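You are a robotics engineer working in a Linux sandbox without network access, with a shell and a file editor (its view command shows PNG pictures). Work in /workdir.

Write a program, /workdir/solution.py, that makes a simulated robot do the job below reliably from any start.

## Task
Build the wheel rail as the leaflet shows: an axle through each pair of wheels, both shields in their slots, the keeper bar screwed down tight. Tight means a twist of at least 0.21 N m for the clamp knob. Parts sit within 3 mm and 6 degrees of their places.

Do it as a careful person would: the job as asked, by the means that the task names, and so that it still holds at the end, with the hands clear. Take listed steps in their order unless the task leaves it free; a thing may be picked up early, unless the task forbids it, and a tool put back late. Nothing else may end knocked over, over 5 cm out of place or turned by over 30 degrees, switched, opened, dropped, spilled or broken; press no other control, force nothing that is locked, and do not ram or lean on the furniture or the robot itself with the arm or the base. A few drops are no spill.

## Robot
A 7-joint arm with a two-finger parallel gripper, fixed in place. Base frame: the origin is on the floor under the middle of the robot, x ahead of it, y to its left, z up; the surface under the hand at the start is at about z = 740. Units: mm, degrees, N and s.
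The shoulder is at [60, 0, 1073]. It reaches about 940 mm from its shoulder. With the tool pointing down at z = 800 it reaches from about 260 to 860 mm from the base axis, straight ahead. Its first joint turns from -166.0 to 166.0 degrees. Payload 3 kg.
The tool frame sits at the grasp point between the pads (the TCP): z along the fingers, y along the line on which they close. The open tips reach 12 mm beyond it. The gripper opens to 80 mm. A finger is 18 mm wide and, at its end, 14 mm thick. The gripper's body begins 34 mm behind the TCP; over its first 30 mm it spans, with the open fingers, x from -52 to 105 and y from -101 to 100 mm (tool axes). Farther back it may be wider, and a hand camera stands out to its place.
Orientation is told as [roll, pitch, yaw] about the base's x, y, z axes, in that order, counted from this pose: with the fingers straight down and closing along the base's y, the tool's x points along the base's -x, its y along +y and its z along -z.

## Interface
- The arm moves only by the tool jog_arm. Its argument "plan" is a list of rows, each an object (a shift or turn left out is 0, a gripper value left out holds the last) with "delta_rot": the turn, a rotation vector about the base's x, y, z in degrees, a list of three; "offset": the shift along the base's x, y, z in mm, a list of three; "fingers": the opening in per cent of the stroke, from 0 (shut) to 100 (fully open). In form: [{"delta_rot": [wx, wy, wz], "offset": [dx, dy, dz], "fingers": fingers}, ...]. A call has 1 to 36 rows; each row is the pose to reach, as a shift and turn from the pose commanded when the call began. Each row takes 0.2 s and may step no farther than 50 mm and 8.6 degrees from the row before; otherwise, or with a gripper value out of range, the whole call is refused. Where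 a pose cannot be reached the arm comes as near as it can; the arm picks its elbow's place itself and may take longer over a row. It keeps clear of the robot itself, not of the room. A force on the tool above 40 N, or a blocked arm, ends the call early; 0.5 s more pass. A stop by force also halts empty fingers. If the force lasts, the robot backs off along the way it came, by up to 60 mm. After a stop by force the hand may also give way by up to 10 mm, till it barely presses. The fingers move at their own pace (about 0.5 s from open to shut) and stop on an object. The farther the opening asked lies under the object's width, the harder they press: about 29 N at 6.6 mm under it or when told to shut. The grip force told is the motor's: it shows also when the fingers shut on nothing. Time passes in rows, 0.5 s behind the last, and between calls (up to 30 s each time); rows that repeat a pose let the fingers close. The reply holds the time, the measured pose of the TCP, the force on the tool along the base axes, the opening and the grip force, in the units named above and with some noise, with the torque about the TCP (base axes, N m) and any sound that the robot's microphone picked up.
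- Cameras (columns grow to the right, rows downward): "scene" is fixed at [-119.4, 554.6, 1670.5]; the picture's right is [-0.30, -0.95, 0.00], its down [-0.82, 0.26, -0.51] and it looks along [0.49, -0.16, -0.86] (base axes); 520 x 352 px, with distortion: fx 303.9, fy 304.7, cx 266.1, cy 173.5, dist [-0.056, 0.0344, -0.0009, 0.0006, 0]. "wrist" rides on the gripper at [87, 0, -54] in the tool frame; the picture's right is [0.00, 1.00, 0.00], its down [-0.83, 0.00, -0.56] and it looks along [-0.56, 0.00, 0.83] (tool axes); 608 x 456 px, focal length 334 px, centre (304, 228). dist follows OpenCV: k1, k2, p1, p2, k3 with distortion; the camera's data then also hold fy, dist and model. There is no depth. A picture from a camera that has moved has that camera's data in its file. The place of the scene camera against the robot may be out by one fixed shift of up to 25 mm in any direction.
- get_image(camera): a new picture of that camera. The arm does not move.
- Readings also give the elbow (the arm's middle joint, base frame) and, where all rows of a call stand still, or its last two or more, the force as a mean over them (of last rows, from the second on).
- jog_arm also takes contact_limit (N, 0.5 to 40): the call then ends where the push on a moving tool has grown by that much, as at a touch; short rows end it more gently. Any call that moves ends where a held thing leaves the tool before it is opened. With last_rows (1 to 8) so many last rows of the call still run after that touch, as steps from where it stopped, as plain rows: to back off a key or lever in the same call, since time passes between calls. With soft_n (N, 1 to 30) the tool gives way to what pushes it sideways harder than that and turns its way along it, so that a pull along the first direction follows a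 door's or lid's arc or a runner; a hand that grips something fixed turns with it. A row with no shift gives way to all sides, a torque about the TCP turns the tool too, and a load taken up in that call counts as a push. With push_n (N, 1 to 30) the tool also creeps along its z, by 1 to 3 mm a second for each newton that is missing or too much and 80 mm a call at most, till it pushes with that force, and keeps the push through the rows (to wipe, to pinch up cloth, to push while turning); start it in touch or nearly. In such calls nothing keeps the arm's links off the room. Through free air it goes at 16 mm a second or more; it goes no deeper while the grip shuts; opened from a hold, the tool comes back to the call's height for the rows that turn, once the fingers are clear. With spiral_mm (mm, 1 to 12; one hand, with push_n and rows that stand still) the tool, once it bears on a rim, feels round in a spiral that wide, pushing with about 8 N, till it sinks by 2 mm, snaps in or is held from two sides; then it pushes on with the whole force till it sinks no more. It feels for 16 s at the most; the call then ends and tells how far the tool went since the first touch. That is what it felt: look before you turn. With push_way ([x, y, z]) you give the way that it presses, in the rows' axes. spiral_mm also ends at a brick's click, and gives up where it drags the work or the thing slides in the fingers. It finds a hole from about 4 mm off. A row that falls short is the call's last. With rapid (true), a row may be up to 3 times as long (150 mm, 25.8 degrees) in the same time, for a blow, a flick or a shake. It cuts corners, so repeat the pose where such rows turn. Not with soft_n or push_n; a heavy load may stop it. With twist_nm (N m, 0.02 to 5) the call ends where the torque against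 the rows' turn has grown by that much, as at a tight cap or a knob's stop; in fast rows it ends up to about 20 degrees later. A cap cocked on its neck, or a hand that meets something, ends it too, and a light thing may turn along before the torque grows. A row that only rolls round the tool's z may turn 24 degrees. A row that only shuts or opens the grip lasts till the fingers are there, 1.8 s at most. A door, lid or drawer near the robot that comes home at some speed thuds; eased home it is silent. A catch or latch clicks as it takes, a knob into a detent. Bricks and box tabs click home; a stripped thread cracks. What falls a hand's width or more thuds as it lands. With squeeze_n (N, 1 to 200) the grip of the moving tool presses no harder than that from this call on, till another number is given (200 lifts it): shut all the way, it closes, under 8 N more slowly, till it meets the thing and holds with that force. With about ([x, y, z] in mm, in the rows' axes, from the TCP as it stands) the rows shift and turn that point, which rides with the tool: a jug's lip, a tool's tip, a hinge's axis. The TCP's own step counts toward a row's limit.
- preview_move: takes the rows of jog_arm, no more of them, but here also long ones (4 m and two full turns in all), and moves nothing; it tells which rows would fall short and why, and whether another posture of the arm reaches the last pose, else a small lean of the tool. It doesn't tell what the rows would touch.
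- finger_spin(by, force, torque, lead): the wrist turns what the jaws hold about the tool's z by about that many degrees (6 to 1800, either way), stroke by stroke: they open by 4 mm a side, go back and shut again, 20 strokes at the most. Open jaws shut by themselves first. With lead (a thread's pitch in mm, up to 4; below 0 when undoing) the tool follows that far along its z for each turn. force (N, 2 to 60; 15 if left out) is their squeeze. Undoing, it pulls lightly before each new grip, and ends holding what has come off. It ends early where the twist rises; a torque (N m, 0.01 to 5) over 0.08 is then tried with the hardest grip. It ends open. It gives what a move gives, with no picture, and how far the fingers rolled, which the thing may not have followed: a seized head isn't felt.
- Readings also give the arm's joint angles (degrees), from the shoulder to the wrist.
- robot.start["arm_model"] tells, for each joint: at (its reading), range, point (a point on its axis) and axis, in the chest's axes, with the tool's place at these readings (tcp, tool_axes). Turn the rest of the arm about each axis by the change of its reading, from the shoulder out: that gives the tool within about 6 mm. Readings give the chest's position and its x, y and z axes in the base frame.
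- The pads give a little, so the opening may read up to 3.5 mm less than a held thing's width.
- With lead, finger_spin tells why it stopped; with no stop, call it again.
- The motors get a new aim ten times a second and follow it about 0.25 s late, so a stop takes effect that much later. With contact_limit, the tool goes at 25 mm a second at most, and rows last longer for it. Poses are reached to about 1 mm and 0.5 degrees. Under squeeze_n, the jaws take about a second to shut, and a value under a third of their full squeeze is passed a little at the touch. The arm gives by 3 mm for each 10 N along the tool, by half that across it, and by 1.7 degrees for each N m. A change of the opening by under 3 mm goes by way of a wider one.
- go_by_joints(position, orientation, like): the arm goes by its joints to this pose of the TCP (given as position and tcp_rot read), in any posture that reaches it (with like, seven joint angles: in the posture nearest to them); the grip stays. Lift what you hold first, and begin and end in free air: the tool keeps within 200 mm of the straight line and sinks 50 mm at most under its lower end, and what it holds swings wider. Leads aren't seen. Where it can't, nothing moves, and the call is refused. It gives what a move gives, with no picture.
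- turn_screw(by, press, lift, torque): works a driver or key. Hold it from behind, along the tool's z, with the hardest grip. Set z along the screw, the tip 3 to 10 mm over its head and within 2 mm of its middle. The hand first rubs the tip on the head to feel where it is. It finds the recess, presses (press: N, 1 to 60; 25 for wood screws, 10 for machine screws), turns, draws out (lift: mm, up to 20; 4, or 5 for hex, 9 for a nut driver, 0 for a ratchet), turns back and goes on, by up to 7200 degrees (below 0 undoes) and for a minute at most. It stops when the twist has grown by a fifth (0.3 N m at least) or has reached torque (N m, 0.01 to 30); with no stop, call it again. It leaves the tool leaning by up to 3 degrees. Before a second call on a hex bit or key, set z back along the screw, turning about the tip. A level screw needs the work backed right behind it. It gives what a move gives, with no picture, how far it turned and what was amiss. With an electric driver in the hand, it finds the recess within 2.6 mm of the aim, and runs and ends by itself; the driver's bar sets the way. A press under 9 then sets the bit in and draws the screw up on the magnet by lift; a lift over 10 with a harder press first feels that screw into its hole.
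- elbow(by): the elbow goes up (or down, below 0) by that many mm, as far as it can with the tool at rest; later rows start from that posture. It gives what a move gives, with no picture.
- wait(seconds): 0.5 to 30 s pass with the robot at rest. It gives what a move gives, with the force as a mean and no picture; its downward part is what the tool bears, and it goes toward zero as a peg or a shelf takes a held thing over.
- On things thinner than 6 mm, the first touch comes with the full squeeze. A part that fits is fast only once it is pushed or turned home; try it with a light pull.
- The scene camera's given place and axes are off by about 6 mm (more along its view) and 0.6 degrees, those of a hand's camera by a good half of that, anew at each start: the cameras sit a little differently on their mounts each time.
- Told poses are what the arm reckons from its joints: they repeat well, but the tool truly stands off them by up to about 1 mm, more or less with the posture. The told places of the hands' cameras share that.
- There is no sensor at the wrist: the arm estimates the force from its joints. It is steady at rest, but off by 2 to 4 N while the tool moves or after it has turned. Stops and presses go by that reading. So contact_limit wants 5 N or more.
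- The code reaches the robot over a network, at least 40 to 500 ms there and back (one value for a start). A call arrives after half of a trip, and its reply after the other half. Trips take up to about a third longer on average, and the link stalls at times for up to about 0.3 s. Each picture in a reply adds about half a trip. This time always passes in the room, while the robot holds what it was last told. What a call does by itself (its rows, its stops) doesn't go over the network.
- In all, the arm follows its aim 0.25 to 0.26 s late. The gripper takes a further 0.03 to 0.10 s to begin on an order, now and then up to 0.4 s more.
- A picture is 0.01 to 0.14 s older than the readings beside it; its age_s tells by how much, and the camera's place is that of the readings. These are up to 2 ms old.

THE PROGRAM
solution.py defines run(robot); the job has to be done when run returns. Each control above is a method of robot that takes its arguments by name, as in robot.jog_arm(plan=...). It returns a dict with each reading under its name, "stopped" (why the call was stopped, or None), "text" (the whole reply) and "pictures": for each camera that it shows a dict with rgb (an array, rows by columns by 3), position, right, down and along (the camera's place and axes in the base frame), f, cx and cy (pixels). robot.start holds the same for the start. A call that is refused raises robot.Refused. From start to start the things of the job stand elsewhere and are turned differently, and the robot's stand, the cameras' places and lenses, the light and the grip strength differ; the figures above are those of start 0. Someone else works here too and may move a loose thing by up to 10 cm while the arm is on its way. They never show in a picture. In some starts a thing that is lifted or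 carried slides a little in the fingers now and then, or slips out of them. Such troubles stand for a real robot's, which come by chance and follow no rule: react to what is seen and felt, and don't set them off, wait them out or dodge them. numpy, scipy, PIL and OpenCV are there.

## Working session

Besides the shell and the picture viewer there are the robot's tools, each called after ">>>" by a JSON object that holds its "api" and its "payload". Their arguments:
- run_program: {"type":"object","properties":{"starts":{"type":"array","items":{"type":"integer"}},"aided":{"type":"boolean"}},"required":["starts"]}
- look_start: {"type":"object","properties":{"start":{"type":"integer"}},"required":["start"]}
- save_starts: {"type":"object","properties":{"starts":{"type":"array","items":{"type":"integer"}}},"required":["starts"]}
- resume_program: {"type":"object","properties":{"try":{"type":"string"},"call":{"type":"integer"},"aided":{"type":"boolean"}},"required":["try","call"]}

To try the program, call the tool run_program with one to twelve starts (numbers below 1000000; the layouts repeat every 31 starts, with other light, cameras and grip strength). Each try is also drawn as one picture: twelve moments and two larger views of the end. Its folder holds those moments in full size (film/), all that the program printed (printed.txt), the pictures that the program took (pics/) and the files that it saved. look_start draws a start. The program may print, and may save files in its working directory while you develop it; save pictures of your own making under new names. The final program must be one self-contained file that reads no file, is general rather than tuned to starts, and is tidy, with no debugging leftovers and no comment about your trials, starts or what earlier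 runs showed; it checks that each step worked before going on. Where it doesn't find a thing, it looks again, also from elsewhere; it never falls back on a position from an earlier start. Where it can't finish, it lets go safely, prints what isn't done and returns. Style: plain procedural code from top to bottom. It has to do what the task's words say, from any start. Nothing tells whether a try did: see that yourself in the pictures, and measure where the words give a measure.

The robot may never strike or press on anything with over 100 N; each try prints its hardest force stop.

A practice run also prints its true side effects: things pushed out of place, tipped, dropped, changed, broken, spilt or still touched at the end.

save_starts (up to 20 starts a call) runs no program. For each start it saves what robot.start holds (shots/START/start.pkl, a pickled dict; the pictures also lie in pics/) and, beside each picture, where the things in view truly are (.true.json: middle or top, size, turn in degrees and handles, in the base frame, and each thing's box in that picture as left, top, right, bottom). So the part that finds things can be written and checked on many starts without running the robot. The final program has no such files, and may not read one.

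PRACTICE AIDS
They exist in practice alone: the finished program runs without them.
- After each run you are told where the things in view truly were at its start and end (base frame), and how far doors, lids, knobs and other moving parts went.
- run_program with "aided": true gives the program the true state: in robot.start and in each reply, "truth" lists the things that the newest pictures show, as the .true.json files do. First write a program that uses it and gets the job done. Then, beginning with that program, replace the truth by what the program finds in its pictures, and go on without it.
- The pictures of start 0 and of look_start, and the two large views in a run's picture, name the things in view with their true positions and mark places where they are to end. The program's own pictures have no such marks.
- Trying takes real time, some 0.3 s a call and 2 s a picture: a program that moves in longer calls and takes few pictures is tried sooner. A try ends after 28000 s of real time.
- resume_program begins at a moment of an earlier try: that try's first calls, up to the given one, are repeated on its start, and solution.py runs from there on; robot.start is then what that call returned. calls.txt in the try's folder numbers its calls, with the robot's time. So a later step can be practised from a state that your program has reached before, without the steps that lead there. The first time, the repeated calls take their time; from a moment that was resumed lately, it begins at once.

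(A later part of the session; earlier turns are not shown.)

```bash
cd /workdir && cat src/d_find.py; cat src/z_dev.py; cat dev/build.py; cat dev/ev.sh
```

```text
# ---------------------------------------------------------------- finding everything

# Stops from which to look over the bench: distance, bearing and sideways lean.
SURVEYS = (((450, 0, 0), (630, -32, -12), (630, -12, 0), (630, 12, 0), (630, 34, 12)),
           ((640, 55, 8), (660, 28, 0), (560, 0, 0), (660, -25, 0), (560, -42, -10), (430, -40, -8), (430, 50, 8)))
OUT_OF_SIGHT = pose(z=5000)
YAW_SPANS = {'axle board': 360, 'shield tray': 360, 'knob': 1}
RACKS = {'wheel': ('wheel tray', [pose(*slot) for slot in WHEEL_SLOTS]),
         'axle': ('axle board', [pose(*slot, yaw=90) for slot in AXLE_SLOTS]),
         'shield': ('shield tray', [pose(*slot) for slot in SHIELD_SLOTS]),
         'keeper': ('shield tray', [pose(0, y, 5.2) for y in (65, 20, -18)]),
         'knob': ('shield tray', [pose(x, 55, 5.2) for x in (-140, 0, 140)])}
LIES = pose(), pose(roll=90), pose(pitch=90)
# Changes of pose that leave most of a part's outline where it was.
LOOK_ALIKES = {'knob': [pose(yaw=20), pose(yaw=-20)], 'axle': [pose(x) for x in (3, -3, 6, -6)],
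               'shield': [pose(x) for x in (6, -6, 12, -12, 18, -18, 24, -24)]}
# How far a part may be from its seat, along the seat's axes, and yet be in it or on its way in.
PLAY = {'wheel': (4, 5, 4), 'axle': (60, 3, 3), 'shield': (3, 3, 3), 'keeper': (3, 3, 3), 'knob': (3, 3, 8)}


def begin(robot):
    THINGS.clear()
    note(robot.start)
    wrist, scene = (robot.start['pictures'][name] for name in ('wrist', 'scene'))
    eye = pose(*wrist['position'])
    eye[:3, :3] = camera_axes(wrist)
    mount = inv(TOOL['pose']) @ eye
    spot = np.add(scene['position'], np.multiply(scene['along'], (BENCH_Z - scene['position'][2]) / scene['along'][2]))
    STATE.update({'robot': robot, 'aim': TOOL['pose'], 'told mount': mount, 'mount': mount,
                  'bench': BENCH_Z, 'bench middle': pose(*spot), 'bench length': np.inf,
                  'bearing': heading(spot - SHOULDER), 'mishaps': 0, 'missed': []})


def survey(stops):
    views = []
    for radius, bearing, lean in stops:
        tool = tool_pose(radius, STATE['bearing'] + bearing, 1100, 0, lean, 20)
        if over_bench(tool):
            travel(tool, 80)
            views.append(snap())
            views[-1]['fingers'] += bodies(held())
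    return views


def marks_of(thing):
    """The thing's own marks, and some on top of each part that it bears."""
    marks = list(SHAPES[thing['kind']]['marks'])
    for part in THINGS:
        if part['on'] is thing and not part['lost']:
            for colour, points in SHAPES[part['kind']]['marks']:
                top = points[points[:, 2] > points[:, 2].max() - 2]
                marks.append((colour, apply(part['pose'], top[::len(top) // 10 + 1]) - 3 * UP))
    return [(colour, np.c_[points[:, :2], 4 * np.round(points[:, 2] / 4)]) for colour, points in marks]


def locate(thing, views):
    """Looks for a lost thing in the views, where it was last seen and wherever its colours show."""
    kind = thing['kind']
    alike = tuple(BOARD_TOPS) if kind == 'leaflet' else ('leaflet', kind)
    yaws = STATE['bearing'] - 180 + np.arange(0, YAW_SPANS.get(kind, 180), 3)
    height = -SHAPES[kind]['low'][2]
    guesses, fits = [thing['pose']], []
    for score, place in likely_places(marks_of(thing), views, bodies(things(*alike)), STATE['bench'] + height, yaws):
        if score > 0.5:
            if kind in GRIPS:
                place[2, 3] = floor_under(place) + height
            guesses.append(place)
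    thing['lost'] = False
    for thing['pose'] in guesses:
        share = fit(thing, views, level(8, 30 if kind == 'knob' else 4))
        colour = colour_share(thing, views)
        if share > 0.3 and colour > 0.5:
            fits.append((share + colour, thing['pose']))
        log('locate', kind, share, colour, where(thing))  #DEV
    thing.update({'lost': not fits, 'least share': 0.3})
    thing['pose'] = max(fits, key=lambda result: result[0], default=(0, guesses[0]))[1]


def righted(kind, place):
    """Of the poses in which a part fills the same room, the most upright one."""
    up = place[2, :3]
    if kind == 'wheel':
        return place @ pose(pitch=heading(up[[2, 0]]))
    if kind == 'axle':
        return place @ pose(roll=-heading(up[[2, 1]]))
    return place @ pose(roll=180) if kind == 'shield' and up[2] < 0 else place


def any_way(kind, shift):
    """The spread for a part that may lie in any way: so much at each of its ends."""
    half = (SHAPES[kind]['high'] - SHAPES[kind]['low']) / 2
    return np.r_[[shift] * 3, np.degrees(shift / np.sqrt(half @ half - half ** 2)).clip(0, 15)]


def free_slots(part):
    """The slots of the part's rack that no other part takes up, the nearest first."""
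    rack, slots = RACKS[part['kind']]
    others = [inv(where(the(rack))) @ where(other) for other in things(part['kind'])
              if other is not part and known(other)]
    slots = [slot for slot in slots if all(norm((other - slot)[:3, 3]) > 25 for other in others)]
    return sorted(slots, key=lambda slot: distance_out(where(the(rack)) @ slot))


def laid_down(kind, place, lie):
    """The pose of a part that lies in that way on what is under the place, and its spread."""
    height, up = floor_under(place) - lowest_point([(SHAPES[kind], lie)]), abs(lie[2, :3])
    spread = any_way(kind, 2.5 if kind == 'axle' else 8) * np.r_[1 - up, up].clip(0.05)
    return pose(*place[:2, 3], height, heading(place[:3, 0])) @ lie, spread


def can_rest(part):
    """Whether the part, where it is taken to be, neither floats nor sticks in something."""
    body = bodies([part])
    gap = lowest_point(body) - STATE['bench']
    return gap > -3 and all_clear(body, [part], -2.5) and (gap < 4 or not all_clear(body, [part], 4))


def sits_in(part, seat, play=3.0):
    """Whether the part's ends and top are within the play of where the seat would have them."""
    size = SHAPES[part['kind']]['high'] * [part['kind'] != 'knob', 0, 1]
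    points = grid(both(size[0]), 0, (0, size[2]))
    return any((abs(apply(inv(way) @ where(part), points) - points) < play).all() for way in ways_round(seat))


def with_boss(place, views):
    """Of a knob's two poses with the head there, the one whose boss shows more brass, else the upright one."""
    def brass(way):
        points = apply(way, lathe(2, [(3, 5)], count=6))
        return 2 * way[2, 2] + sum(coloured(view, 'brass', points[in_sight(view, points, [])]).sum() for view in views)

    return max(place, place @ pose(z=33.5, roll=180), key=brass)


def locate_fallen(part, views, seats):
    """Looks for a part that may lie in any way, or in one of the seats. Returns whether two views show it."""
    kind, last = part['kind'], where(part)
    part['lost'] = True
    guesses = [place for score, place in likely_poses(kind, views) if score > 0.35]
    if kind == 'knob':
        guesses += [pose(*apply(place, 17 * UP) - 17 * UP) for place in guesses[:1]]
        guesses = [with_boss(place, views) @ pose(yaw=yaw) for place in guesses for yaw in (0, 20, 40)]
    starts = [(place, any_way(kind, 5)) for place in guesses + seats + [last]]
    starts += [(place, any_way(kind, 2)) for place in guesses[:2]]
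    starts += [laid_down(kind, place, lie) for place, lie in product(guesses[:2], LIES[:2])]
    part.update({'lost': False, 'on': None})
    fits = []
    for part['pose'], first in starts:
        for spread in (first, (20, 0.1, 0.1, 0.01, 0.01, 0.01), 0.4 * first):
            share = fit(part, views, spread, part['pose'][:3, :3])
        part['pose'] = righted(kind, part['pose'])
        seated = any(sits_in(part, seat, PLAY[kind]) for seat in seats)
        trust = 1 if seated or can_rest(part) else 0 if kind == 'axle' else 0.63
        score = trust * share * np.sqrt(colour_share(part, views))
        shown = sorted(len(visible_edges(part, view)[0]) for view in views)[-2]
        if score > 0.45 and shown > 15:
            fits.append((score, part['pose']))
        log('fallen', kind, share, colour_share(part, views), shown, seated or can_rest(part), part['pose'])  #DEV
    part.update({'pose': max(fits, key=lambda result: result[0], default=(0, last))[1], 'lost': not fits})
    return known(part)


def seek_near(part, place, seats):
    """Looks round the place for a lost part. Returns the views."""
    rack = the(RACKS[part['kind']][0])
    views = look_around(place)
    for thing in filter(known, things(*BOARD_TOPS, 'keeper')):
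        if not thing['placed'] and sum(len(visible_edges(thing, view)[0]) for view in views) > 500:
            measure(thing, views, level(5, 2))
    slots = free_slots(part)
    seats = seats + [where(rack) @ slot for slot in slots]
    if len(views) > 1 and locate_fallen(part, views, seats) and norm((where(part) - place)[:2, 3]) > 60:
        views += look_around(where(part))
        locate_fallen(part, views, seats)
    for slot in slots:
        if known(part) and sits_in(part, where(rack) @ slot, (12, 3, 3)):
            along = (inv(where(rack) @ slot) @ where(part))[0, 3]
            part.update({'on': rack, 'pose': slot @ pose(x=along), 'fallen': False})
    return views


def seek(part, seats):
    """Looks for a part that has fallen or been moved: round its last place, then all over the bench.
    Returns the views that show it."""
    kind, views, tried = part['kind'], [], []
    lose(part)
    for stops in ((), (), SURVEYS[0], (), (), SURVEYS[1], (), (), ()):
        views += survey(stops)
        for score, place in likely_poses(kind, views, tried) if views else [(1, where(part))]:
            if score > 0.25 and 200 < distance_out(place) < 920:
                tried.append(place)
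                close = seek_near(part, place, seats)
                if known(part):
                    log('sought', kind, part['fallen'], where(part))  #DEV
                    return close
                views += close
                break
    raise Blocked(f'the {kind} is nowhere to be seen')


def find(needed, views=()):
    """Finds lost things that stand upright, looking from more and more places till the needed ones are known."""
    views, standing = list(views), [thing for thing in THINGS if not thing['on'] and not thing['fallen']]
    for stops in SURVEYS[bool(views):] + ((),):
        for thing in standing:
            if thing['lost'] and views:
                locate(thing, views)
        missing = [thing['kind'] for thing in needed if not known(thing)]
        if not missing:
            return views
        for thing in standing:
            thing['lost'] |= not views
        views += survey(stops)
    raise Trouble(f'the {missing[0]} is nowhere to be seen')


def map_bench(views):
    """Notes the bench's ends, and bare spots on it: their x and y, and the room round them."""
    wood = np.uint8(plan_map(views, [uncovered(view, []) for view in views], 'wood', BENCH_Z) > 0.45)
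    cells = grid(CELL_XS, CELL_YS, 0).reshape(*wood.shape, 3)
    top = cells[cv2.morphologyEx(wood, cv2.MORPH_OPEN, np.ones((9, 9))) > 0]
    middle, (length, width), yaw = cv2.minAreaRect(np.float32(top[:, :2]))
    STATE['bench middle'] = pose(*middle, yaw=yaw + 90 * (width > length))
    STATE['bench length'], STATE['wood'] = max(length, width), wood
    room = CELL * cv2.distanceTransform(wood, cv2.DIST_L2, 3)
    STATE['bare spots'] = np.dstack([cells[..., :2], room])[::7, ::7][room[::7, ::7] > 30]
    log('bench', STATE['bench middle'], STATE['bench length'], len(STATE['bare spots']))  #DEV


def place_camera(views):
    """Measures the camera's place on the hand by the open fingers' dark pads, which stay put in all views."""
    views = [dict(view, tool=np.eye(4), fingers=[]) for view in views]
    pads, axes = {'kind': 'open pads', 'pose': np.eye(4), 'on': None}, STATE['mount'][:3, :3]
    steps = [norm(cv2.morphologyEx(view['tones'], cv2.MORPH_GRADIENT, np.ones((3, 3))), axis=2) for view in views]
    steady = np.log(np.percentile(steps, 25, axis=0) + 5)
    light = np.log(np.median([view['rgb'].mean(axis=2) for view in views], axis=0) + 8)
    shifts = grid(np.arange(-13, 13, 0.5), np.arange(-13, 13, 0.5), np.arange(-18, 18)) @ axes.T

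    def mean_at(image, points):
        return np.mean([map_coordinates(image, project(views[0], shifts + point)[0].T[::-1], order=0, mode='nearest')
                        for point in points], axis=0)

    metal, rubber = (grid(8.8, np.outer(SIDES, ys).ravel(), (-5, -1, 3, 8)) for ys in ((50.3, 53), (45.5, 48.3)))
    scores = mean_at(steady, visible_edges(pads, views[0])[0][::2]) + mean_at(light, metal) - mean_at(light, rubber)
    pads['pose'] = pose(*shifts[scores.argmax()])
    log('blobs', inv(STATE['told mount']) @ inv(pads['pose']) @ STATE['mount'])  #DEV
    for spread in (1.5, 0.8):
        share = fit(pads, views, np.array([0.5, 0.5, 1, 0.001, 0.001, 0.4]) * spread, axes)
        STATE['mount'], pads['pose'] = inv(pads['pose']) @ STATE['mount'], np.eye(4)
        log('pads', share, inv(STATE['told mount']) @ STATE['mount'])  #DEV
    if share < 0.25:
        raise Trouble('the camera does not show the fingers')


def aim_camera():
    """Measures the frame from several sides, and with it how the camera is turned on the hand."""
    frame = the('frame')
    views = [look_down_on(frame, 275)]
    fit(frame, views, level(8, 2))
    for x, y, z, yaw, pitch in ((-70, -20, 135, 25, 0), (90, -30, 120, 90, -15), (60, 0, 135, 180, 0)):
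        tool = where(frame) @ pose(x, y, z, yaw, pitch) @ DOWN
        if hand_fits(tool, 80, margin=5):
            travel(tool)
            views.append(snap())
    for scale in (1, 0.4):
        share = fit(frame, views, level(3 * scale, scale, 2 * scale, 0.03),
                    mount_spread=np.array([0.2, 0.2, 0.2, 1, 1, 1]) * scale)
        log('calibrate', share, where(frame), inv(STATE['told mount']) @ STATE['mount'])  #DEV
    if share < 0.35:
        raise Trouble('the frame does not show where it was seen')
    STATE['bench'] = where(frame)[2, 3]


def find_everything():
    for kind in ('frame', 'wheel tray', 'axle board', 'shield tray', 'leaflet', 'keeper', 'knob', 'knob'):
        add_thing(kind, OUT_OF_SIGHT)
    for kind in ('wheel', 'axle', 'shield'):
        for slot in RACKS[kind][1]:
            add_thing(kind, slot, the(RACKS[kind][0]))
    views = survey(SURVEYS[0])
    balance_colours(views)
    place_camera(views)
    map_bench(views)
    views = find(things(*BOARD_TOPS), views)
    aim_camera()
    for thing in THINGS:
        if known(thing) and not thing['on'] and thing['kind'] != 'frame':
            thing['pose'][2, 3] += STATE['bench'] - BENCH_Z
            loose = thing['kind'] in GRIPS
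            share = fit(thing, views, level(8, 30 if thing['kind'] == 'knob' else 2, 7 if loose else 0.01))
            log(thing['kind'], share, where(thing))  #DEV


def look_alikes(thing):
    return [thing['pose'] @ change for change in [pose()] + LOOK_ALIKES.get(thing['kind'], [])]


def measure(thing, views, spread):
    """Measures the thing anew; where it doesn't show, it counts as lost."""
    before = where(thing)
    share = best_fit(thing, look_alikes(thing), views, spread, before[:3, :3])
    log('measure', thing['kind'], share, colour_share(thing, views), inv(before) @ where(thing))  #DEV
    grey = thing['kind'] in (*BOARD_TOPS, 'axle')
    if share < thing['least share'] or not grey and colour_share(thing, views) < 0.3:
        set_place(thing, before, thing['on'])
        lose(thing)
        raise Trouble(f"the {thing['kind']} is not where it should be")
    thing['least share'] = np.clip(0.62 * share, 0.3, 0.45) if thing['kind'] in BOARD_TOPS else 0.3

import pickle as _pk, time as _tm
_N = [0]
def _f(a):
    if isinstance(a, np.ndarray):
        if a.shape == (4, 4): a = np.r_[a[:3, 3], Rotation.from_matrix(a[:3, :3]).as_euler('xyz', degrees=True)]
        return '[' + ' '.join('%.2f' % x if abs(x) < 10 else '%.1f' % x for x in a) + ']'
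    return '%.2f' % a if isinstance(a, (float, np.floating)) else str(a)
def log(*a):
    s = '%.0f ' % STATE['reply']['clock'] + ' '.join(map(_f, a))
    open('log.txt', 'a').write(s + '\n')
def trace(n, options, miss, miss_turn):
    r = STATE['reply']
    extra = [l for l in r['text'].split('\n') if l.split(':')[0] not in ('clock','position','tcp_rot','ft_force','torque','opening','grip_force','joint angles','elbow','chest position','chest axes',"joints allow a turn about the tool's z of") and 'mean f' not in l]
    log('    .', n, options or '', TOOL['pose'][:3, 3], miss, miss_turn, r['ft_force'], r['torque'][2], r['opening'], r['grip_force'], [int(q) for q in r['joint angles']], extra or '')
def keep(tool):
    _N[0] += 1
    log('  pic', _N[0])
    _pk.dump({'tool': tool, 'opening': STATE['opening'], 'state': {k: v for k, v in STATE.items() if k not in ('robot', 'reply', 'views')}, 'things': THINGS, 'TOOL': TOOL}, open('v%03d.pkl' % _N[0], 'wb'))
def resume(robot):
    import base64
    d = _pk.loads(base64.b64decode(RESUME))
    STATE.update(d['state']); THINGS[:] = d['things']; STATE['robot'] = robot
    for t in THINGS:
        if t['on'] and t['on']['id'] == -1: t['on'] = TOOL
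    if isinstance(STATE.get('bare spots'),list): STATE['bare spots']=np.array([[*p[:2,3],r] for r,p in STATE['bare spots']])
    note(robot.jog_arm(plan=[{}]))
    for t in THINGS: t.setdefault('placed', t.get('done', False)); t.setdefault('least share', 0.3)
    globals().update(begin=lambda r: 0, find_everything=lambda: 0)
    return globals().get('DONE', sum(t['placed'] for t in THINGS))
import glob,sys,re
final='final' in sys.argv
s=''.join(open(f).read() for f in sorted(glob.glob('/workdir/src/*.py')) if not(final and 'z_dev' in f))
if final: s=''.join(l for l in s.splitlines(True) if '#DEV' not in l)
for a in sys.argv[1:]:
    if a.endswith('.py'): s+=open(a).read()
open('/workdir/solution.py','w').write(s);compile(s,'s','exec');print(len(s.splitlines()))
grep "sought\|TROUBLE\|gripped\|====\|INJ\|leant" $1/log.txt | cut -c1-${2:-120}
```

```bash
cd /workdir && sed -n 1,330p src/e_work.py
```

```text
# ---------------------------------------------------------------- taking and setting down

LEANS = (0, 10, -10, 18, -18, 25, -25, 32, -32)
ROCKS = (0, 2, -2, 4, -4, 8, -8, 13, -13, 19, -19)
KNOB_GRIP_Z = 22
# For each part: the width between the fingers, the tool's pose on it, and how unwelcome that grip is.
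# From RELAY on, the part cannot be built in with the grip, only stood up within easy reach;
# from LAY on, it can only be laid down there.
RELAY, LAY = 1000, 2000
GRIPS = {
    'wheel': [(20, pose(z=21), 0)]
    + [(55.5, pose(yaw=90, pitch=lean) @ pose(z=3), RELAY + 2 * abs(lean - 3)) for lean in LEANS + (-40, 55)]
    + [(55.5, pose(yaw=90, pitch=lean) @ pose(z=z), LAY + z) for lean in range(63, 120, 9) for z in (3, 11)],
    'axle': [(7.3, pose(x, pitch=lean), (RELAY + abs(x)) * bool(x or lean))
             for lean in LEANS for x in (0, 14, -14)],
    'shield': [(3.5, pose(z=20), 0), (3.5, pose(z=27), 100)]
    + [(46, pose(x, roll=90) @ pose(z=z), LAY + z + abs(x)) for x in range(-132, 133, 22) for z in (3, 9)],
    'keeper': [(16, pose(z=35), 0), (16, pose(z=42), 200), (21, pose(z=30, roll=39) @ pose(z=5), RELAY)]
    + [(16, pose(x, 0, 30, roll=90) @ pose(z=z), LAY + z + abs(x)) for x in range(-75, 76, 25) for z in (3, 11)],
    'knob': [(25, pose(z=17, pitch=lean) @ pose(z=KNOB_GRIP_Z - 17), 0) for lean in LEANS]
    + [(25, pose(side * short, 0, KNOB_GRIP_Z, pitch=side * 36), short) for short in (8, 13) for side in SIDES]
    + [(25, pose(z=17, pitch=55) @ pose(z=5), RELAY), (25, pose(z=17, pitch=145) @ pose(z=5), LAY)]
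    + [(23, pose(z=11.5, roll=90) @ pose(z=z), LAY + z) for z in (2, 8)],
}
# How the hand may swing with a grip, and how unwelcome that is: about a round part's axis, or so that
# the part rocks into line.
SWINGS = {
    'wheel': [(pose(pitch=spin), 0) for spin in (8, -8, *range(0, 360, 15))],
    'axle': [(pose(yaw=skew, roll=lean), (RELAY + abs(skew)) * bool(skew))
             for skew in (0, 25, -25, 45, -45, 62, -62) for lean in LEANS],
    'shield': [(pose(roll=rock), 10 * abs(rock)) for rock in ROCKS[:5]]
    + [(pose(roll=flip) @ pose(z=23 - 7.4 / np.cos(np.radians(rock)), roll=rock) @ pose(z=-15.6), 200 + 2 * rock)
       for rock in (0, 12, 24, 36, 45, 52, 58, 64) for flip in (0, 180)],
    'keeper': [(pose(z=25, roll=rock) @ pose(z=-25), 10 * abs(rock)) for rock in ROCKS],
    'knob': [(pose(z=17 + abs(rock) / 9, yaw=yaw, roll=rock) @ pose(z=-17), 10 * np.hypot(yaw, rock))
             for rock in (0, 7, -7, 13, -13, 19, -19) for yaw in (0, 15, -15)],
}
PERCHES = {'shield': pose(z=28.9, roll=90), 'keeper': pose(z=30.1, roll=90) @ pose(z=-30)}


def ways_round(place, step=180):
    return [place @ pose(yaw=yaw) for yaw in range(0, 360, step)]


def lean_of(tool):
    return tilt(tool @ DOWN)


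def between_pads(kind, lying, tool, depth):
    """Where across the jaws those edge points of a part lie that are between the pads, up to that depth."""
    x, y, z = apply(inv(tool) @ lying, SHAPES[kind]['edges'][:, 0]).T
    return y[(abs(x) < 9) & (z < depth)]


def best_grip(part, lying, most=np.inf):
    """The handiest grip on the part, as it lies, that the arm reaches and the hand has room for; else None."""
    kind, choices = part['kind'], []
    lying = moved(lying, UP * max(0, STATE['bench'] - lowest_point([(SHAPES[kind], lying)])))
    ways = ways_round(lying, 60 if kind == 'knob' else 180)
    for (width, on_part, dislike), (swing, effort), way in product(GRIPS[kind], SWINGS[kind], ways):
        tool = way @ swing @ on_part @ DOWN
        if dislike < most and lean_of(tool) < 53:
            roll = wrap(heading(-tool[:3, 0]) - heading(tool[:3, 3] - SHOULDER) - 50)
            choices.append((dislike + effort + lean_of(tool) + abs(roll) / 50, width, tool, way @ swing))
    floor, margin = floor_under(lying), 1.1 if part['fallen'] else 0.3
    unsure = kind == 'axle' and part['fallen'] or kind == 'knob' and tilt(lying) > 20
    for cost, width, tool, place in sorted(choices, key=lambda choice: choice[0]):
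        span = np.max(2 * abs(between_pads(kind, lying, tool, 12)) - 3, initial=width)
        for opening in (span + 14, span + 7) if within_reach(tool) else ():
            lift = max(0, floor + 0.8 - lowest_point(finger_bodies(tool, opening)))
            low = moved(tool, UP * lift)
            above, bite = low @ pose(z=-42 if width > 50 else -22), between_pads(kind, lying, low, 10)
            catches = not lift or lift < 10 and (bite < -width / 4).any() and (bite > width / 4).any()
            way_in = [low, above] + line(above, raised(above), 40)
            shuts = catches and (not part['fallen'] or all_clear(finger_bodies(low, span), [part], -0.3))
            if shuts and all(hand_fits(step, opening, [part], margin) for step in way_in):
                return {'tool': low, 'above': above, 'place': place, 'width': width, 'opening': opening,
                        'on floor': lift > 0 and kind in ('axle', 'shield'),
                        'final': cost < RELAY and not unsure}
    return None


def plan_grip(part):
    grip = best_grip(part, where(part))
    if grip is None:
        raise Blocked(f"the hand cannot get at the {part['kind']}")
    return grip


def measure_lying(part, views):
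    """Measures a part that is to be taken, and first the rack that it lies in."""
    spread = {'knob': (8, 8, 8, 1, 1, 12), 'keeper': (8, 8, 6, 2, 2, 1.5),
              'axle': (3, 0.5, 0.3, 0.001, 0.001, 0.5)}.get(part['kind'], level(4, 2, 0.3))
    if part['on']:
        measure(part['on'], views, level(6, 2))
    elif len(views) == 1:
        spread = level(8, spread[5], 6 * (part['kind'] == 'keeper') + 0.01)
    measure(part, views, any_way(part['kind'], 2.5) if part['fallen'] else spread)


def take(part, views):
    """Measures the part and grips it. Returns whether the grip will do to build it in."""
    kind = part['kind']
    if kind in ('shield', 'keeper', 'knob'):
        views = views + [look_down_on(part)]
        measure_lying(part, views)
    grip = plan_grip(part)
    travel(raised(grip['above']), 80 if kind == 'axle' else grip['opening'])
    measure_lying(part, views + [snap()])
    grip = plan_grip(part)
    if norm(turn_between(STATE['aim'], grip['above'])) > 7:
        travel(raised(grip['above']))
    path = line(STATE['aim'], grip['above'], 30) + [grip['above']]
    wary = {'contact_limit': 12} if part['fallen'] else {}
    if follow(path, [grip['opening']] * len(path), **wary):
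        feel(moved(grip['tool'], -UP * 3 * grip['on floor']), 9)
    if height_over(grip['tool']) > 2:
        move(raised(grip['above'], TOOL['pose'][2, 3] + 10))
        lose(part)
        raise Trouble(f'the fingers met something on the way to the {kind}')
    off = apply(inv(TOOL['pose']), grip['tool'][:3, 3])
    if grip['width'] > 40:
        set_fingers(0, squeeze_n=7)
    set_fingers(0, squeeze_n=200)
    if grip['opening'] > grip['width'] + 16:
        log('    . jammed', STATE['opening'])  #DEV
        move(moved(STATE['aim'], UP * 32), 3)
    log('gripped', kind, STATE['opening'], off, tool_numbers(grip['tool']), grip['final'])  #DEV
    if abs(STATE['opening'] - grip['width']) > 2:
        set_fingers(grip['opening'])
        lose(part)
        raise Trouble(f'the fingers did not get the {kind}')
    part.update({'on': TOOL, 'pose': pose(off[0], 0, off[2]) @ inv(grip['tool']) @ grip['place'],
                 'width': STATE['opening'], 'fallen': False})
    if kind == 'axle':
        best_fit(part, look_alikes(part), [snap()], (2, 0.6, 0.3, 0.001, 0.3, 0.3), TOOL['pose'][:3, :3])
        log('axle at', part['pose'])  #DEV
    move(moved(STATE['aim'], UP * 20), 10)
    return grip['final']


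def holding(part, place):
    """The tool's pose with which the held part is at that place."""
    return place @ inv(part['pose'])


def best_way_round(part, place, roll):
    """Of the two equal poses at a place, the one that suits the wrist best; None if there is no room."""
    if not all_clear([(SHAPES[part['kind']], place)], [thing for thing in THINGS if not thing['fallen']], 0):
        return None
    places = [p for p in ways_round(place) if hand_fits(moved(holding(part, p), UP * 4), part['width'] + 5)]
    return min(places, key=lambda p: abs(tool_numbers(holding(part, p))[3] - roll), default=None)


def measure_held(part, view):
    """Measures how the part sits in the fingers, where it may have slid."""
    spread = {'wheel': (4, 0.5, 3, 0.3, 3, 0.3) if part['width'] > 50 else (6, 0.5, 4, 0.3, 0.001, 0.3),
              'axle': (0.1, 0.5, 1.5, 0.001, 2, 0.3), 'keeper': (0.01, 0.5, 3, 0.1, 3, 0.2),
              'shield': (0.01, 0.5, 2, 0.1, 6, 0.2), 'knob': (0.05, 0.3, 2, 0.1, 0.1, 0.5)}[part['kind']]
    axes = where(part if part['kind'] == 'knob' else TOOL)[:3, :3]
    gripped = part['pose']
    slid = [moved(gripped, -slide * TOOL['pose'][2, :3]) for slide in (0, 3, 6, 9, 12)]
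    share = best_fit(part, slid, [view], spread, axes)
    log('held', part['kind'], share, (part['pose'] - gripped)[:3, 3], turn_between(gripped, part['pose']))  #DEV
    if share < 0.25:
        part['pose'] = gripped
    return share >= 0.25


def bring_over(part, support, seat, roll=90):
    """Carries the part over a seat, measures it and the support, and returns the tool's goal."""
    place = best_way_round(part, where(support) @ seat, roll)
    if place is None:
        raise Trouble(f"the hand has no room to put the {part['kind']} in")
    seat = inv(where(support)) @ place
    travel(raised(holding(part, place)))
    view = snap()
    if part['kind'] != 'shield' and not measure_held(part, view) and support is the('frame'):
        raise Trouble(f"the {part['kind']} sits askew in the fingers")
    measure(support, [view], level(5, 2))
    return holding(part, where(support) @ seat)


def height_over(goal):
    return (TOOL['pose'] - goal)[2, 3]


def feel_for_rim(goal, rim):
    """Rests the held shield beside its slots, which levels it in the fingers, and returns the
    height over the goal at which it does rest there."""
    beside = goal @ pose(y=5 * np.sign((goal - where(the('frame')))[:3, 3] @ goal[:3, 1]))
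    move(moved(beside, UP * (rim + 14)))
    if feel(moved(beside, UP * (rim - 12)), step=2):
        raise Trouble('the shield does not meet the posts')
    log('rim', height_over(goal) - rim)  #DEV
    rim = height_over(goal)
    move(moved(beside, UP * (rim + 3)))
    return rim


def lower_into(goal, rim, depth, stirs=(0, 1.2, 2, 3)):
    """Lowers the held part to the tool's goal, through an opening whose rim it meets so far above that.
    Before each try it circles by that try's stir, under a light push. Returns whether it got in so deep."""
    move(moved(goal, UP * (rim + 3)))
    log('entry', inv(goal) @ TOOL['pose'])  #DEV
    for radius in stirs:
        if radius:
            top = min(height_over(goal) + 1.5, rim)
            follow([moved(goal, radius * min(1, 0.4 + 1.3 * t, 6 - 6 * t) * turn(UP * 1800 * t)[:, 0]
                          + UP * (top - 3.8 * t)) for t in np.linspace(0, 1, 31)], contact_limit=14)
        feel(moved(goal, -UP), step=2 if rim < 25 else 3)
        log('lowered', radius, height_over(goal))  #DEV
        if height_over(goal) < max(rim - depth, 1.5):
            return True
    return False


def let_go(part, on, room=5):
    set_place(part, where(part), on)
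    follow([raised(STATE['aim'], TOOL['pose'][2, 3])] * 3, [None, None, part['width'] + room])


def set_in_rack(part):
    """Puts the held part into the nearest free slot of its rack. Returns whether one took it."""
    kind, roll = part['kind'], tool_numbers(TOOL['pose'])[3]
    rack = the(RACKS[kind][0])
    slots = [slot @ pose(x) for x in ((0, 10, -10) if kind == 'axle' else [0]) for slot in free_slots(part)]
    places = [(slot, best_way_round(part, where(rack) @ slot, roll)) for slot in slots]
    for slot in [slot for slot, place in places if place is not None and lean_of(holding(part, place)) < 42][:2]:
        goal = bring_over(part, rack, slot, roll)
        rim = feel_for_rim(goal, 16) if kind == 'shield' else {'wheel': 9, 'knob': 11}.get(kind, 5)
        for aside in np.outer((0, 0.9, -0.9, 1.8, -1.8, 0.4, -0.4), (where(rack) @ slot)[:3, 1]):
            if lower_into(moved(goal, aside), rim, {'wheel': 6, 'shield': 12}.get(kind, 2), [0]):
                let_go(part, rack, 10)
                part['pose'] = slot
                return True
    return False


def resting_places(part):
    """Free places for the held part: standing or lying on the bench. A long part lies across the rails
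    of the axle board instead, where the hand has room to take it from aside."""
    kind, board, bare = part['kind'], the('axle board'), STATE['bare spots']
    shape, lies = SHAPES[kind], LIES
    if kind in PERCHES:
        lies = lies[:1]
        for x, y, yaw in product((0, 44, -44), (0, 20, -20), both(90)):
            place = where(board) @ pose(x, y, yaw=yaw) @ PERCHES[kind]
            if all_clear([(shape, place)], [part, board], 5):
                yield place
    spots = [pose(x, y) for x, y, _ in bare[np.argsort(
        norm(bare[:, :2] - TOOL['pose'][:2, 3], axis=1) / 20 - bare[:, 2].clip(0, 90))]]
    spots = [spot for spot in spots if 380 < distance_out(spot) < 780 and over_bench(spot @ DOWN, 70)]
    for lie, spot, yaw in product(lies, spots[:80], range(0, 360, 20)):
        place = spot @ pose(z=STATE['bench'] - lowest_point([(shape, lie)]), yaw=yaw) @ lie
        ends = apply(place, grid(np.linspace(-1, 1, 7) * shape['high'][0], 0, 0))
        room = (bare[:, 2] - norm(ends[:, None, :2] - bare[:, :2], axis=2)).max(axis=1).min()
        lean = min(lean_of(holding(part, way)) for way in ways_round(place))
        if room > 20 and lean < 60 and all_clear([(shape, place)], [part], 25):
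            yield place


def set_aside(part):
    """Sets the held part where it can be had with a better grip. Returns whether there was such a place."""
    for place in resting_places(part):
        place = best_way_round(part, place, tool_numbers(TOOL['pose'])[3])
        if place is not None and best_grip(part, place, LAY):
            break
    else:
        return False
    travel(raised(holding(part, place)))
    measure_held(part, snap())
    goal = holding(part, place)
    move(moved(goal, UP * 30))
    for force in (8, 12):
        if height_over(goal) > 1.5:
            feel(moved(goal, -UP * 4), force, 3)
            log('bench', force, height_over(goal))  #DEV
    let_go(part, None, 10)
    lose(part)
    return True


def set_down(part):
    if not (set_in_rack(part) or set_aside(part)):
        raise Trouble(f"there is no place to set the {part['kind']} down")
    move(STATE['aim'] @ pose(z=-30))


def plan_drag(part):
    """Where to press on the part, and the shift after which it can be gripped, as it lies now or laid flat."""
    kind, lying, shape = part['kind'], where(part), SHAPES[part['kind']]
    points = apply(lying, shape['edges'][:, 0])
    top = pose(*points.mean(axis=0)[:2], points[:, 2].max() + 13, heading(lying[:3, 0]))
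    presses = [top @ pose(x * shape['high'][0], y, yaw=yaw) @ DOWN
               for x, y, yaw in product((0, 0.5, -0.5), (0, 7, -7), range(0, 360, 30))]
    presses = [tool for tool in presses if hand_fits(moved(tool, -UP * 2), 0, [part])]
    flat = pose(roll=90 * round(heading(lying[2, 2:0:-1]) / 90))
    for margin, distance, way in product((-0.5, -2.5), (20, 45, 80, 115, 150), ways_round(where(the('frame')), 15)):
        shifts = np.linspace(0, 1, distance // 15 + 3)[1:, None] * distance * way[:3, 0]
        places = [moved(lying, shift) for shift in shifts]
        if presses and all_clear([(shape, place) for place in places], [part], margin):
            if all(best_grip(part, laid_down(kind, p, flat)[0]) or best_grip(part, p) for p in places[-2:]):
                for tool in presses:
                    if all(hand_fits(moved(tool, shift - UP * 2), 0, [part]) for shift in shifts):
                        return tool, shifts[-1]
    raise Blocked(f'the hand cannot get at the {kind}')


def drag_free(part):
    """Drags a part that is hemmed in out into the open, under the shut fingers."""
    tool, shift = plan_drag(part)
    log('dragging', tool, shift)  #DEV
    approach(moved(tool, UP * 3), 0)
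    lose(part)
    if not feel(moved(tool, -UP * 25), step=2):
        move(moved(STATE['aim'], -UP * 3))
        feel(moved(STATE['aim'], shift), 20)


# ---------------------------------------------------------------- wheels, shields and keeper

def leave_in_frame(part, room=5):
    part['placed'] = True
    let_go(part, the('frame'), room)


def put_wheel(wheel, seat):
    if not lower_into(bring_over(wheel, the('frame'), seat @ pose(z=1.5)), 33, 24):
```

```bash
cd /workdir && sed -n 330,620p src/e_work.py; cat dev/inject.py; cat dev/rec.sh
```

```text
    if not lower_into(bring_over(wheel, the('frame'), seat @ pose(z=1.5)), 33, 24):
        raise Trouble('the wheel does not go into its cradle')
    leave_in_frame(wheel)


def put_shield(shield, seat):
    """The ribs stop the fingers, so the shield slides the last bit by itself."""
    goal = bring_over(shield, the('frame'), seat @ pose(z=8.5))
    if not lower_into(goal, feel_for_rim(goal, 19.9), 17, (1.8, 1.2, 2, 3)):
        raise Trouble('the shield does not go into its slots')
    leave_in_frame(shield)


def put_keeper(keeper, seat):
    """The keeper hides most of the frame. The wheels stop the fingers, so it slides the last bit by itself."""
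    the('frame')['least share'] = 0.2
    if not lower_into(bring_over(keeper, the('frame'), seat @ pose(z=8)), 7.3, 4, (1.5, 1.2, 2, 3)):
        raise Trouble('the keeper does not go over the studs')
    leave_in_frame(keeper, 3.5)


def check_seated(part, seat):
    """Looks whether the part sits in its seat; if not, it is to be taken again."""
    kind = part['kind']
    if kind == 'wheel' and norm((STATE['aim'] - where(part))[:2, 3]) < 10:
        move(raised(STATE['aim']))
        view = snap()
    else:
        view = look_down_on(the('frame'), 275)
    part['pose'] = seat
    measure(the('frame'), [view], level(5, 2))
    measure(part, [view], level(4, 2, 4) if kind == 'wheel' else (2, 2, 4, 0.5, 1, 0.5))
    if not sits_in(part, where(the('frame')) @ seat, PLAY[kind]):
        lose(part)
        raise Trouble(f'the {kind} is not in its seat')
    part['pose'] = seat


# ---------------------------------------------------------------- axles

NUDGES = ((0, 0), (0, -1), (1.2, 0), (-1.2, 0), (0, 1), (2.4, -0.5), (-2.4, -0.5), (0, -2), (0, 2))
RIB_STOP = 50
AXLE_SEATS = [pose(x, 0, 44.4, yaw=-90) for x in STATIONS]


def plan_axle(axle, seat):
    """Where the axle starts, in the frame's axes: from either side, its tail lifted if need be."""
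    frame = where(the('frame'))
    for lift, home in product((0, 3, 5), ways_round(seat)):
        start = home @ pose(x=34, pitch=-lift) @ pose(x=46)
        place = best_way_round(axle, frame @ start, 0)
        if place is not None and all_clear([(SHAPES['axle'], place)], things('frame', 'wheel', 'axle'), 1):
            return inv(frame) @ place, lift
    raise Trouble('there is no room beside the frame to push the axle in')


def axle_home(axle, seat):
    """The axle's seat, with its x towards the side that the axle comes from."""
    return max(ways_round(where(the('frame')) @ seat), key=lambda home: (inv(home) @ where(axle))[0, 3])


def slide_axle(axle, home, lift=0):
    """Slides the held axle in till the fingers are at the rib, shifting it a little where it catches.
    Returns whether it went in."""
    start = STATE['aim']
    flat = moved(start, 0, home[:3, 1] * lift)
    on_axle = apply(flat, axle['pose'][:3, 3] * [0, 1, 1])
    end = moved(flat, apply(home, (RIB_STOP, 0, 0)) - on_axle)
    for aside, up in NUDGES:
        nudge = home[:3, 1] * aside + UP * up
        if lift:
            feel(moved(start, nudge - home[:3, 0] * 12), 12)
        feel(moved(end, nudge), 12)
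        short = (TOOL['pose'] - end)[:3, 3] @ home[:3, 0]
        log('axle in', aside, up, short)  #DEV
        if short < 3:
            return True
        move(start if lift else moved(end, home[:3, 0] * (short + 5)), 5)
    return False


def put_axle(axle, seat):
    gripped, (start, lift) = axle['pose'], plan_axle(axle, seat)
    goal = bring_over(axle, the('frame'), start, 0)
    if not sits_in(axle, TOOL['pose'] @ gripped, 2):
        raise Trouble('the axle has slid in the fingers')
    move(moved(goal, UP * 13))
    feel(goal)
    if not slide_axle(axle, axle_home(axle, seat), lift):
        move(goal, 5)
        raise Trouble('the axle does not go into the first wheel')
    leave_in_frame(axle, 8)


def push_axle_home(axle, seat):
    """Takes the axle by its tail to lead it through the second wheel, then pushes on its end."""
    home = axle_home(axle, seat)
    facing = min((way @ DOWN for way in ways_round(home)), key=lambda tool: (
        not hand_fits(moved(tool, home[:3, 0] * 75), 15, [axle]), norm(turn_between(STATE['aim'], tool))))

    def at(distance, up=0):
        return moved(facing, home[:3, 0] * distance + UP * up)

    def out(place):
        return (inv(home) @ place)[0, 3]

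    tail = out(where(axle)) + 46
    approach(at(max(tail - 14, RIB_STOP)), 15)
    if tail > 70:
        set_fingers(0)
        if abs(STATE['opening'] - axle['width']) > 2:
            lose(axle)
            raise Trouble("the fingers did not get the axle's tail")
        axle['on'], axle['pose'] = TOOL, inv(at(tail - 14)) @ home @ pose(x=tail - 46)
        if not slide_axle(axle, home):
            axle['placed'] = False
            move(at(113), 5)
            raise Trouble('the axle does not go into the second wheel')
        let_go(axle, the('frame'), 8)
    move(at(out(where(axle)) + 60))
    set_fingers(0)
    feel(at(54.8, 2), 15)
    short = out(TOOL['pose']) - 54.8
    log('axle home', short)  #DEV
    set_place(axle, home @ pose(x=short), the('frame'))
    move(at(59 + short, 2))
    if short > 1.5:
        raise Trouble('the axle does not go home')


def check_axles(side):
    """Pushes home any axle that a knock has shifted out to that side, into the way of the shield."""
    view = look_down_on(the('frame'), 275)
    measure(the('frame'), [view], level(5, 2))
    for axle in things('axle'):
        seat = min(AXLE_SEATS, key=lambda seat: norm((seat - axle['pose'])[:3, 3]))
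        best_fit(axle, [pose(y=side * out) @ seat for out in range(0, 21, 4)], [view],
                 (3, 0.5, 0.5, 0.01, 0.01, 0.01), where(axle)[:3, :3])
        log('axle check', inv(seat) @ axle['pose'])  #DEV
        if side * axle['pose'][1, 3] > 1.5:
            push_axle_home(axle, seat)


# ---------------------------------------------------------------- knobs

THREAD_PITCH = 1.0
THREAD_LENGTH = 6.1


def put_knob(knob, seat):
    goal = bring_over(knob, the('frame'), seat @ pose(z=THREAD_LENGTH, yaw=30), 120)
    if not lower_into(moved(goal, -UP * THREAD_LENGTH), 5.2 + THREAD_LENGTH, 2.7):
        raise Trouble('the knob does not go onto its stud')
    place = STATE['aim'] @ knob['pose']
    stroke = [holding(knob, place @ pose(yaw=-angle)) for angle in np.linspace(7.5, 60, 8)]
    knob['strokes'] = 0
    if all(hand_fits(moved(tool, UP * 4), knob['width']) for tool in stroke):
        follow(stroke)
        knob['strokes'] = 1
    log('first stroke', knob['strokes'])  #DEV
    leave_in_frame(knob, 12)


def tighten_knob(knob, seat):
    """Turns the knob home in sixths of a turn, as wider strokes would meet the keeper's leg.
    It is tight when it stands against the full grip, so that its lobes force the jaws apart."""
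    tools = [place @ DOWN for place in ways_round(where(the('frame')) @ seat @ pose(z=KNOB_GRIP_Z, yaw=30))]
    start = min(tools, key=lambda tool: abs(tool_numbers(tool)[3] - 120))

    def at(*angles):
        gap = max(0, THREAD_LENGTH - THREAD_PITCH * knob['strokes'] / 6)
        return [moved(start, UP * gap, -UP * angle) for angle in angles]

    new_grip, openings = (60, 60, 40, 20, 0, 0, 0), [None] + [37] * 5 + [0]
    approach(at(60)[0], 37)
    if 'FAST' in globals(): return  #DEV
    while knob['strokes'] + 3 <= 6 * (THREAD_LENGTH - 0.8) / THREAD_PITCH:
        knob['strokes'] += 3
        follow(3 * at(*new_grip, 20, 40, 60), 3 * (openings + [0] * 3))
        log('spun', knob['strokes'], STATE['opening'])  #DEV
        if abs(STATE['opening'] - knob['width']) > 1.2:
            break
    tight = False
    while not tight and knob['strokes'] < 70 and STATE['opening'] > 20:
        knob['strokes'] += 1
        follow(at(*new_grip), openings)
        for angle in (20, 40, 60):
            before = STATE['opening']
            follow(at(angle - 13, angle - 6, angle))
            log('turned', knob['strokes'], angle, STATE['opening'], STATE['reply']['torque'][2])  #DEV
            tight = STATE['opening'] > max(before + 0.4, knob['width'] + 1.2)
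            if tight:
                break
    let_go(knob, the('frame'), 12)
    log('released', STATE['reply']['torque'][2])  #DEV
    knob['pose'] = seat
    view = look_down_on(knob, 200)
    measure(the('frame'), [view], level(5, 2))
    measure(knob, [view], level(1.5, 12, 7))
    if not tight:
        knob.update({'strokes': 40, 'placed': (knob['pose'] - seat)[2, 3] < THREAD_LENGTH - 1})
        raise Trouble('the knob does not get tight')


# ---------------------------------------------------------------- the job

STEPS = ([('wheel', pose(x, y, 43.3), put_wheel, check_seated) for x in STATIONS for y in (19.8, -19.8)]
         + [('axle', seat, put_axle, push_axle_home) for seat in AXLE_SEATS]
         + [('shield', pose(0, y, 35), put_shield, check_seated) for y in (50.55, -50.55)]
         + [('keeper', pose(z=28.7), put_keeper, check_seated)]
         + [('knob', pose(x, 0, 33.2), put_knob, tighten_knob) for x in both(STUD_X)])


def do_step(robot, kind, seat, put, finish):
    """Builds one part in, going on after any trouble from the state that it left. Returns whether it is in."""
    frame, rack = the('frame'), the(RACKS[kind][0])
    first = where(frame)[:3, 3] if kind == 'shield' else SHOULDER
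    parts = 2 * sorted((thing for thing in things(kind) if not thing['placed']),
                       key=lambda thing: (not known(thing), norm(where(thing)[:3, 3] - first)))
    for attempt in range(12):
        part = parts[0]
        try:
            find([frame, rack])
            if held() and (kind in ('axle', 'shield') or attempt % 2 == 0):
                set_down(part)
                if kind == 'shield':
                    check_axles(np.sign(seat[1, 3]))
            views = seek(part, [where(frame) @ seat]) if part['lost'] or part['fallen'] else []
            if views and sits_in(part, where(frame) @ seat, PLAY[kind]):
                set_place(part, where(part), frame)
                part.update({'placed': True, 'fallen': False})
            if part['fallen'] and not best_grip(part, where(part)):
                drag_free(part)
                continue
            if not part['placed']:
                if not held() and not take(part, views):
                    set_down(part)
                    continue
                put(part, seat)
            finish(part, seat)
            return True
        except (Trouble, robot.Refused) as trouble:
            print(f'Trouble: {trouble}.')
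            log('TROUBLE', trouble, TOOL['pose'], STATE['opening']); snap()  #DEV
            if isinstance(trouble, Blocked) and not held() and not part['placed']:
                parts.remove(part)
            if not parts or STATE['mishaps'] > 5:
                break
    return False


def clear_hand(robot):
    """Sets down what the hand may hold, and lifts it clear of the work."""
    for part in held():
        try:
            set_down(part)
        except (Trouble, robot.Refused):
            set_place(part, where(part), None)
            feel(moved(STATE['aim'], UP * (STATE['bench'] - STATE['aim'][2, 3])))
            set_fingers(part['width'] + 10)
    move(raised(STATE['aim'], 960))


def run(robot):
    done = 0
    try:
        if 'RESUME' in globals(): done = resume(robot)  #DEV
        begin(robot)
        find_everything()
        while done < len(STEPS) and do_step(robot, *STEPS[done]):
            done += 1
            log('==== DONE', done, STEPS[done - 1][0])  #DEV
        clear_hand(robot)
    except (Trouble, robot.Refused) as trouble:
        print(f'Trouble: {trouble}.')
    missing = [step[0] for step in STEPS[done:]]
    print('Not built in: ' + ', '.join(missing) if missing else 'The wheel rail is built.')

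FAST = 1
_real_step = do_step
class _Dropper:
    def __init__(s, robot): s.r = robot; s.armed = None
    def __getattr__(s, n): return getattr(s.r, n)
    def jog_arm(s, plan, **o):
        if s.armed is not None and held() and len(plan) > 5 and not o:
            k = min(s.armed, len(plan) - 3); s.armed = None; w = held()[0]['width']
            rows = [dict(r, fingers=0 if i <= k else (w + 6) / .8) for i, r in enumerate(plan[:k + 3])]
            s.r.jog_arm(plan=rows); s.r.wait(seconds=0.5)
            rep = s.r.jog_arm(plan=[{'fingers': 0}] * 2)
            log('INJECTED', k)
            return dict(rep, stopped='left the tool')
        return s.r.jog_arm(plan=plan, **o)
def run(robot):
    robot = _Dropper(robot)
    if 'RESUME' in globals(): resume(robot)
    begin(robot); find_everything()
    rng = np.random.default_rng(int(STATE['reply']['position'][0] * 10) + SEED)
    for i in WHICH:
        robot.armed = int(rng.choice(ROWS)) if i in DROP else None
        ok = do_step(robot, *STEPS[i])
        log('==== DONE' if ok else '==== FAILED', i, STEPS[i][0])
        if not ok: print('FAILED', i); break
    clear_hand(robot)
for r in runs/$1_*; do echo $r; grep "INJ\|sought\|TROUBLE\|====\|gripped\|dragging" $r/log.txt | awk '{ if ($2=="INJECTED") {printf "\n  %s I%s:", $1,$3; on=1} else if (!on) next; else if ($2=="sought") printf " %s(%s z%s r%s p%s)", $3, substr($4,1,1), $7, $8, $9; else if ($2=="TROUBLE") { if ($6!="slipped" || seen) printf " !%s-%s-%s-%s", $4,$5,$6,$7; seen=1 } else if ($2=="gripped") printf " g%s%s", $4, substr($NF,1,1); else if ($2=="dragging") printf " DRAG"; else {printf " %s", $3; on=0; seen=0}}' | cut -c1-${2:-330}; echo; done
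```

```bash
cd /workdir && cp -r src /tmp/src039 && python dev/build.py && grep -c "_Dropper" solution.py
```

```text
1849
0
```

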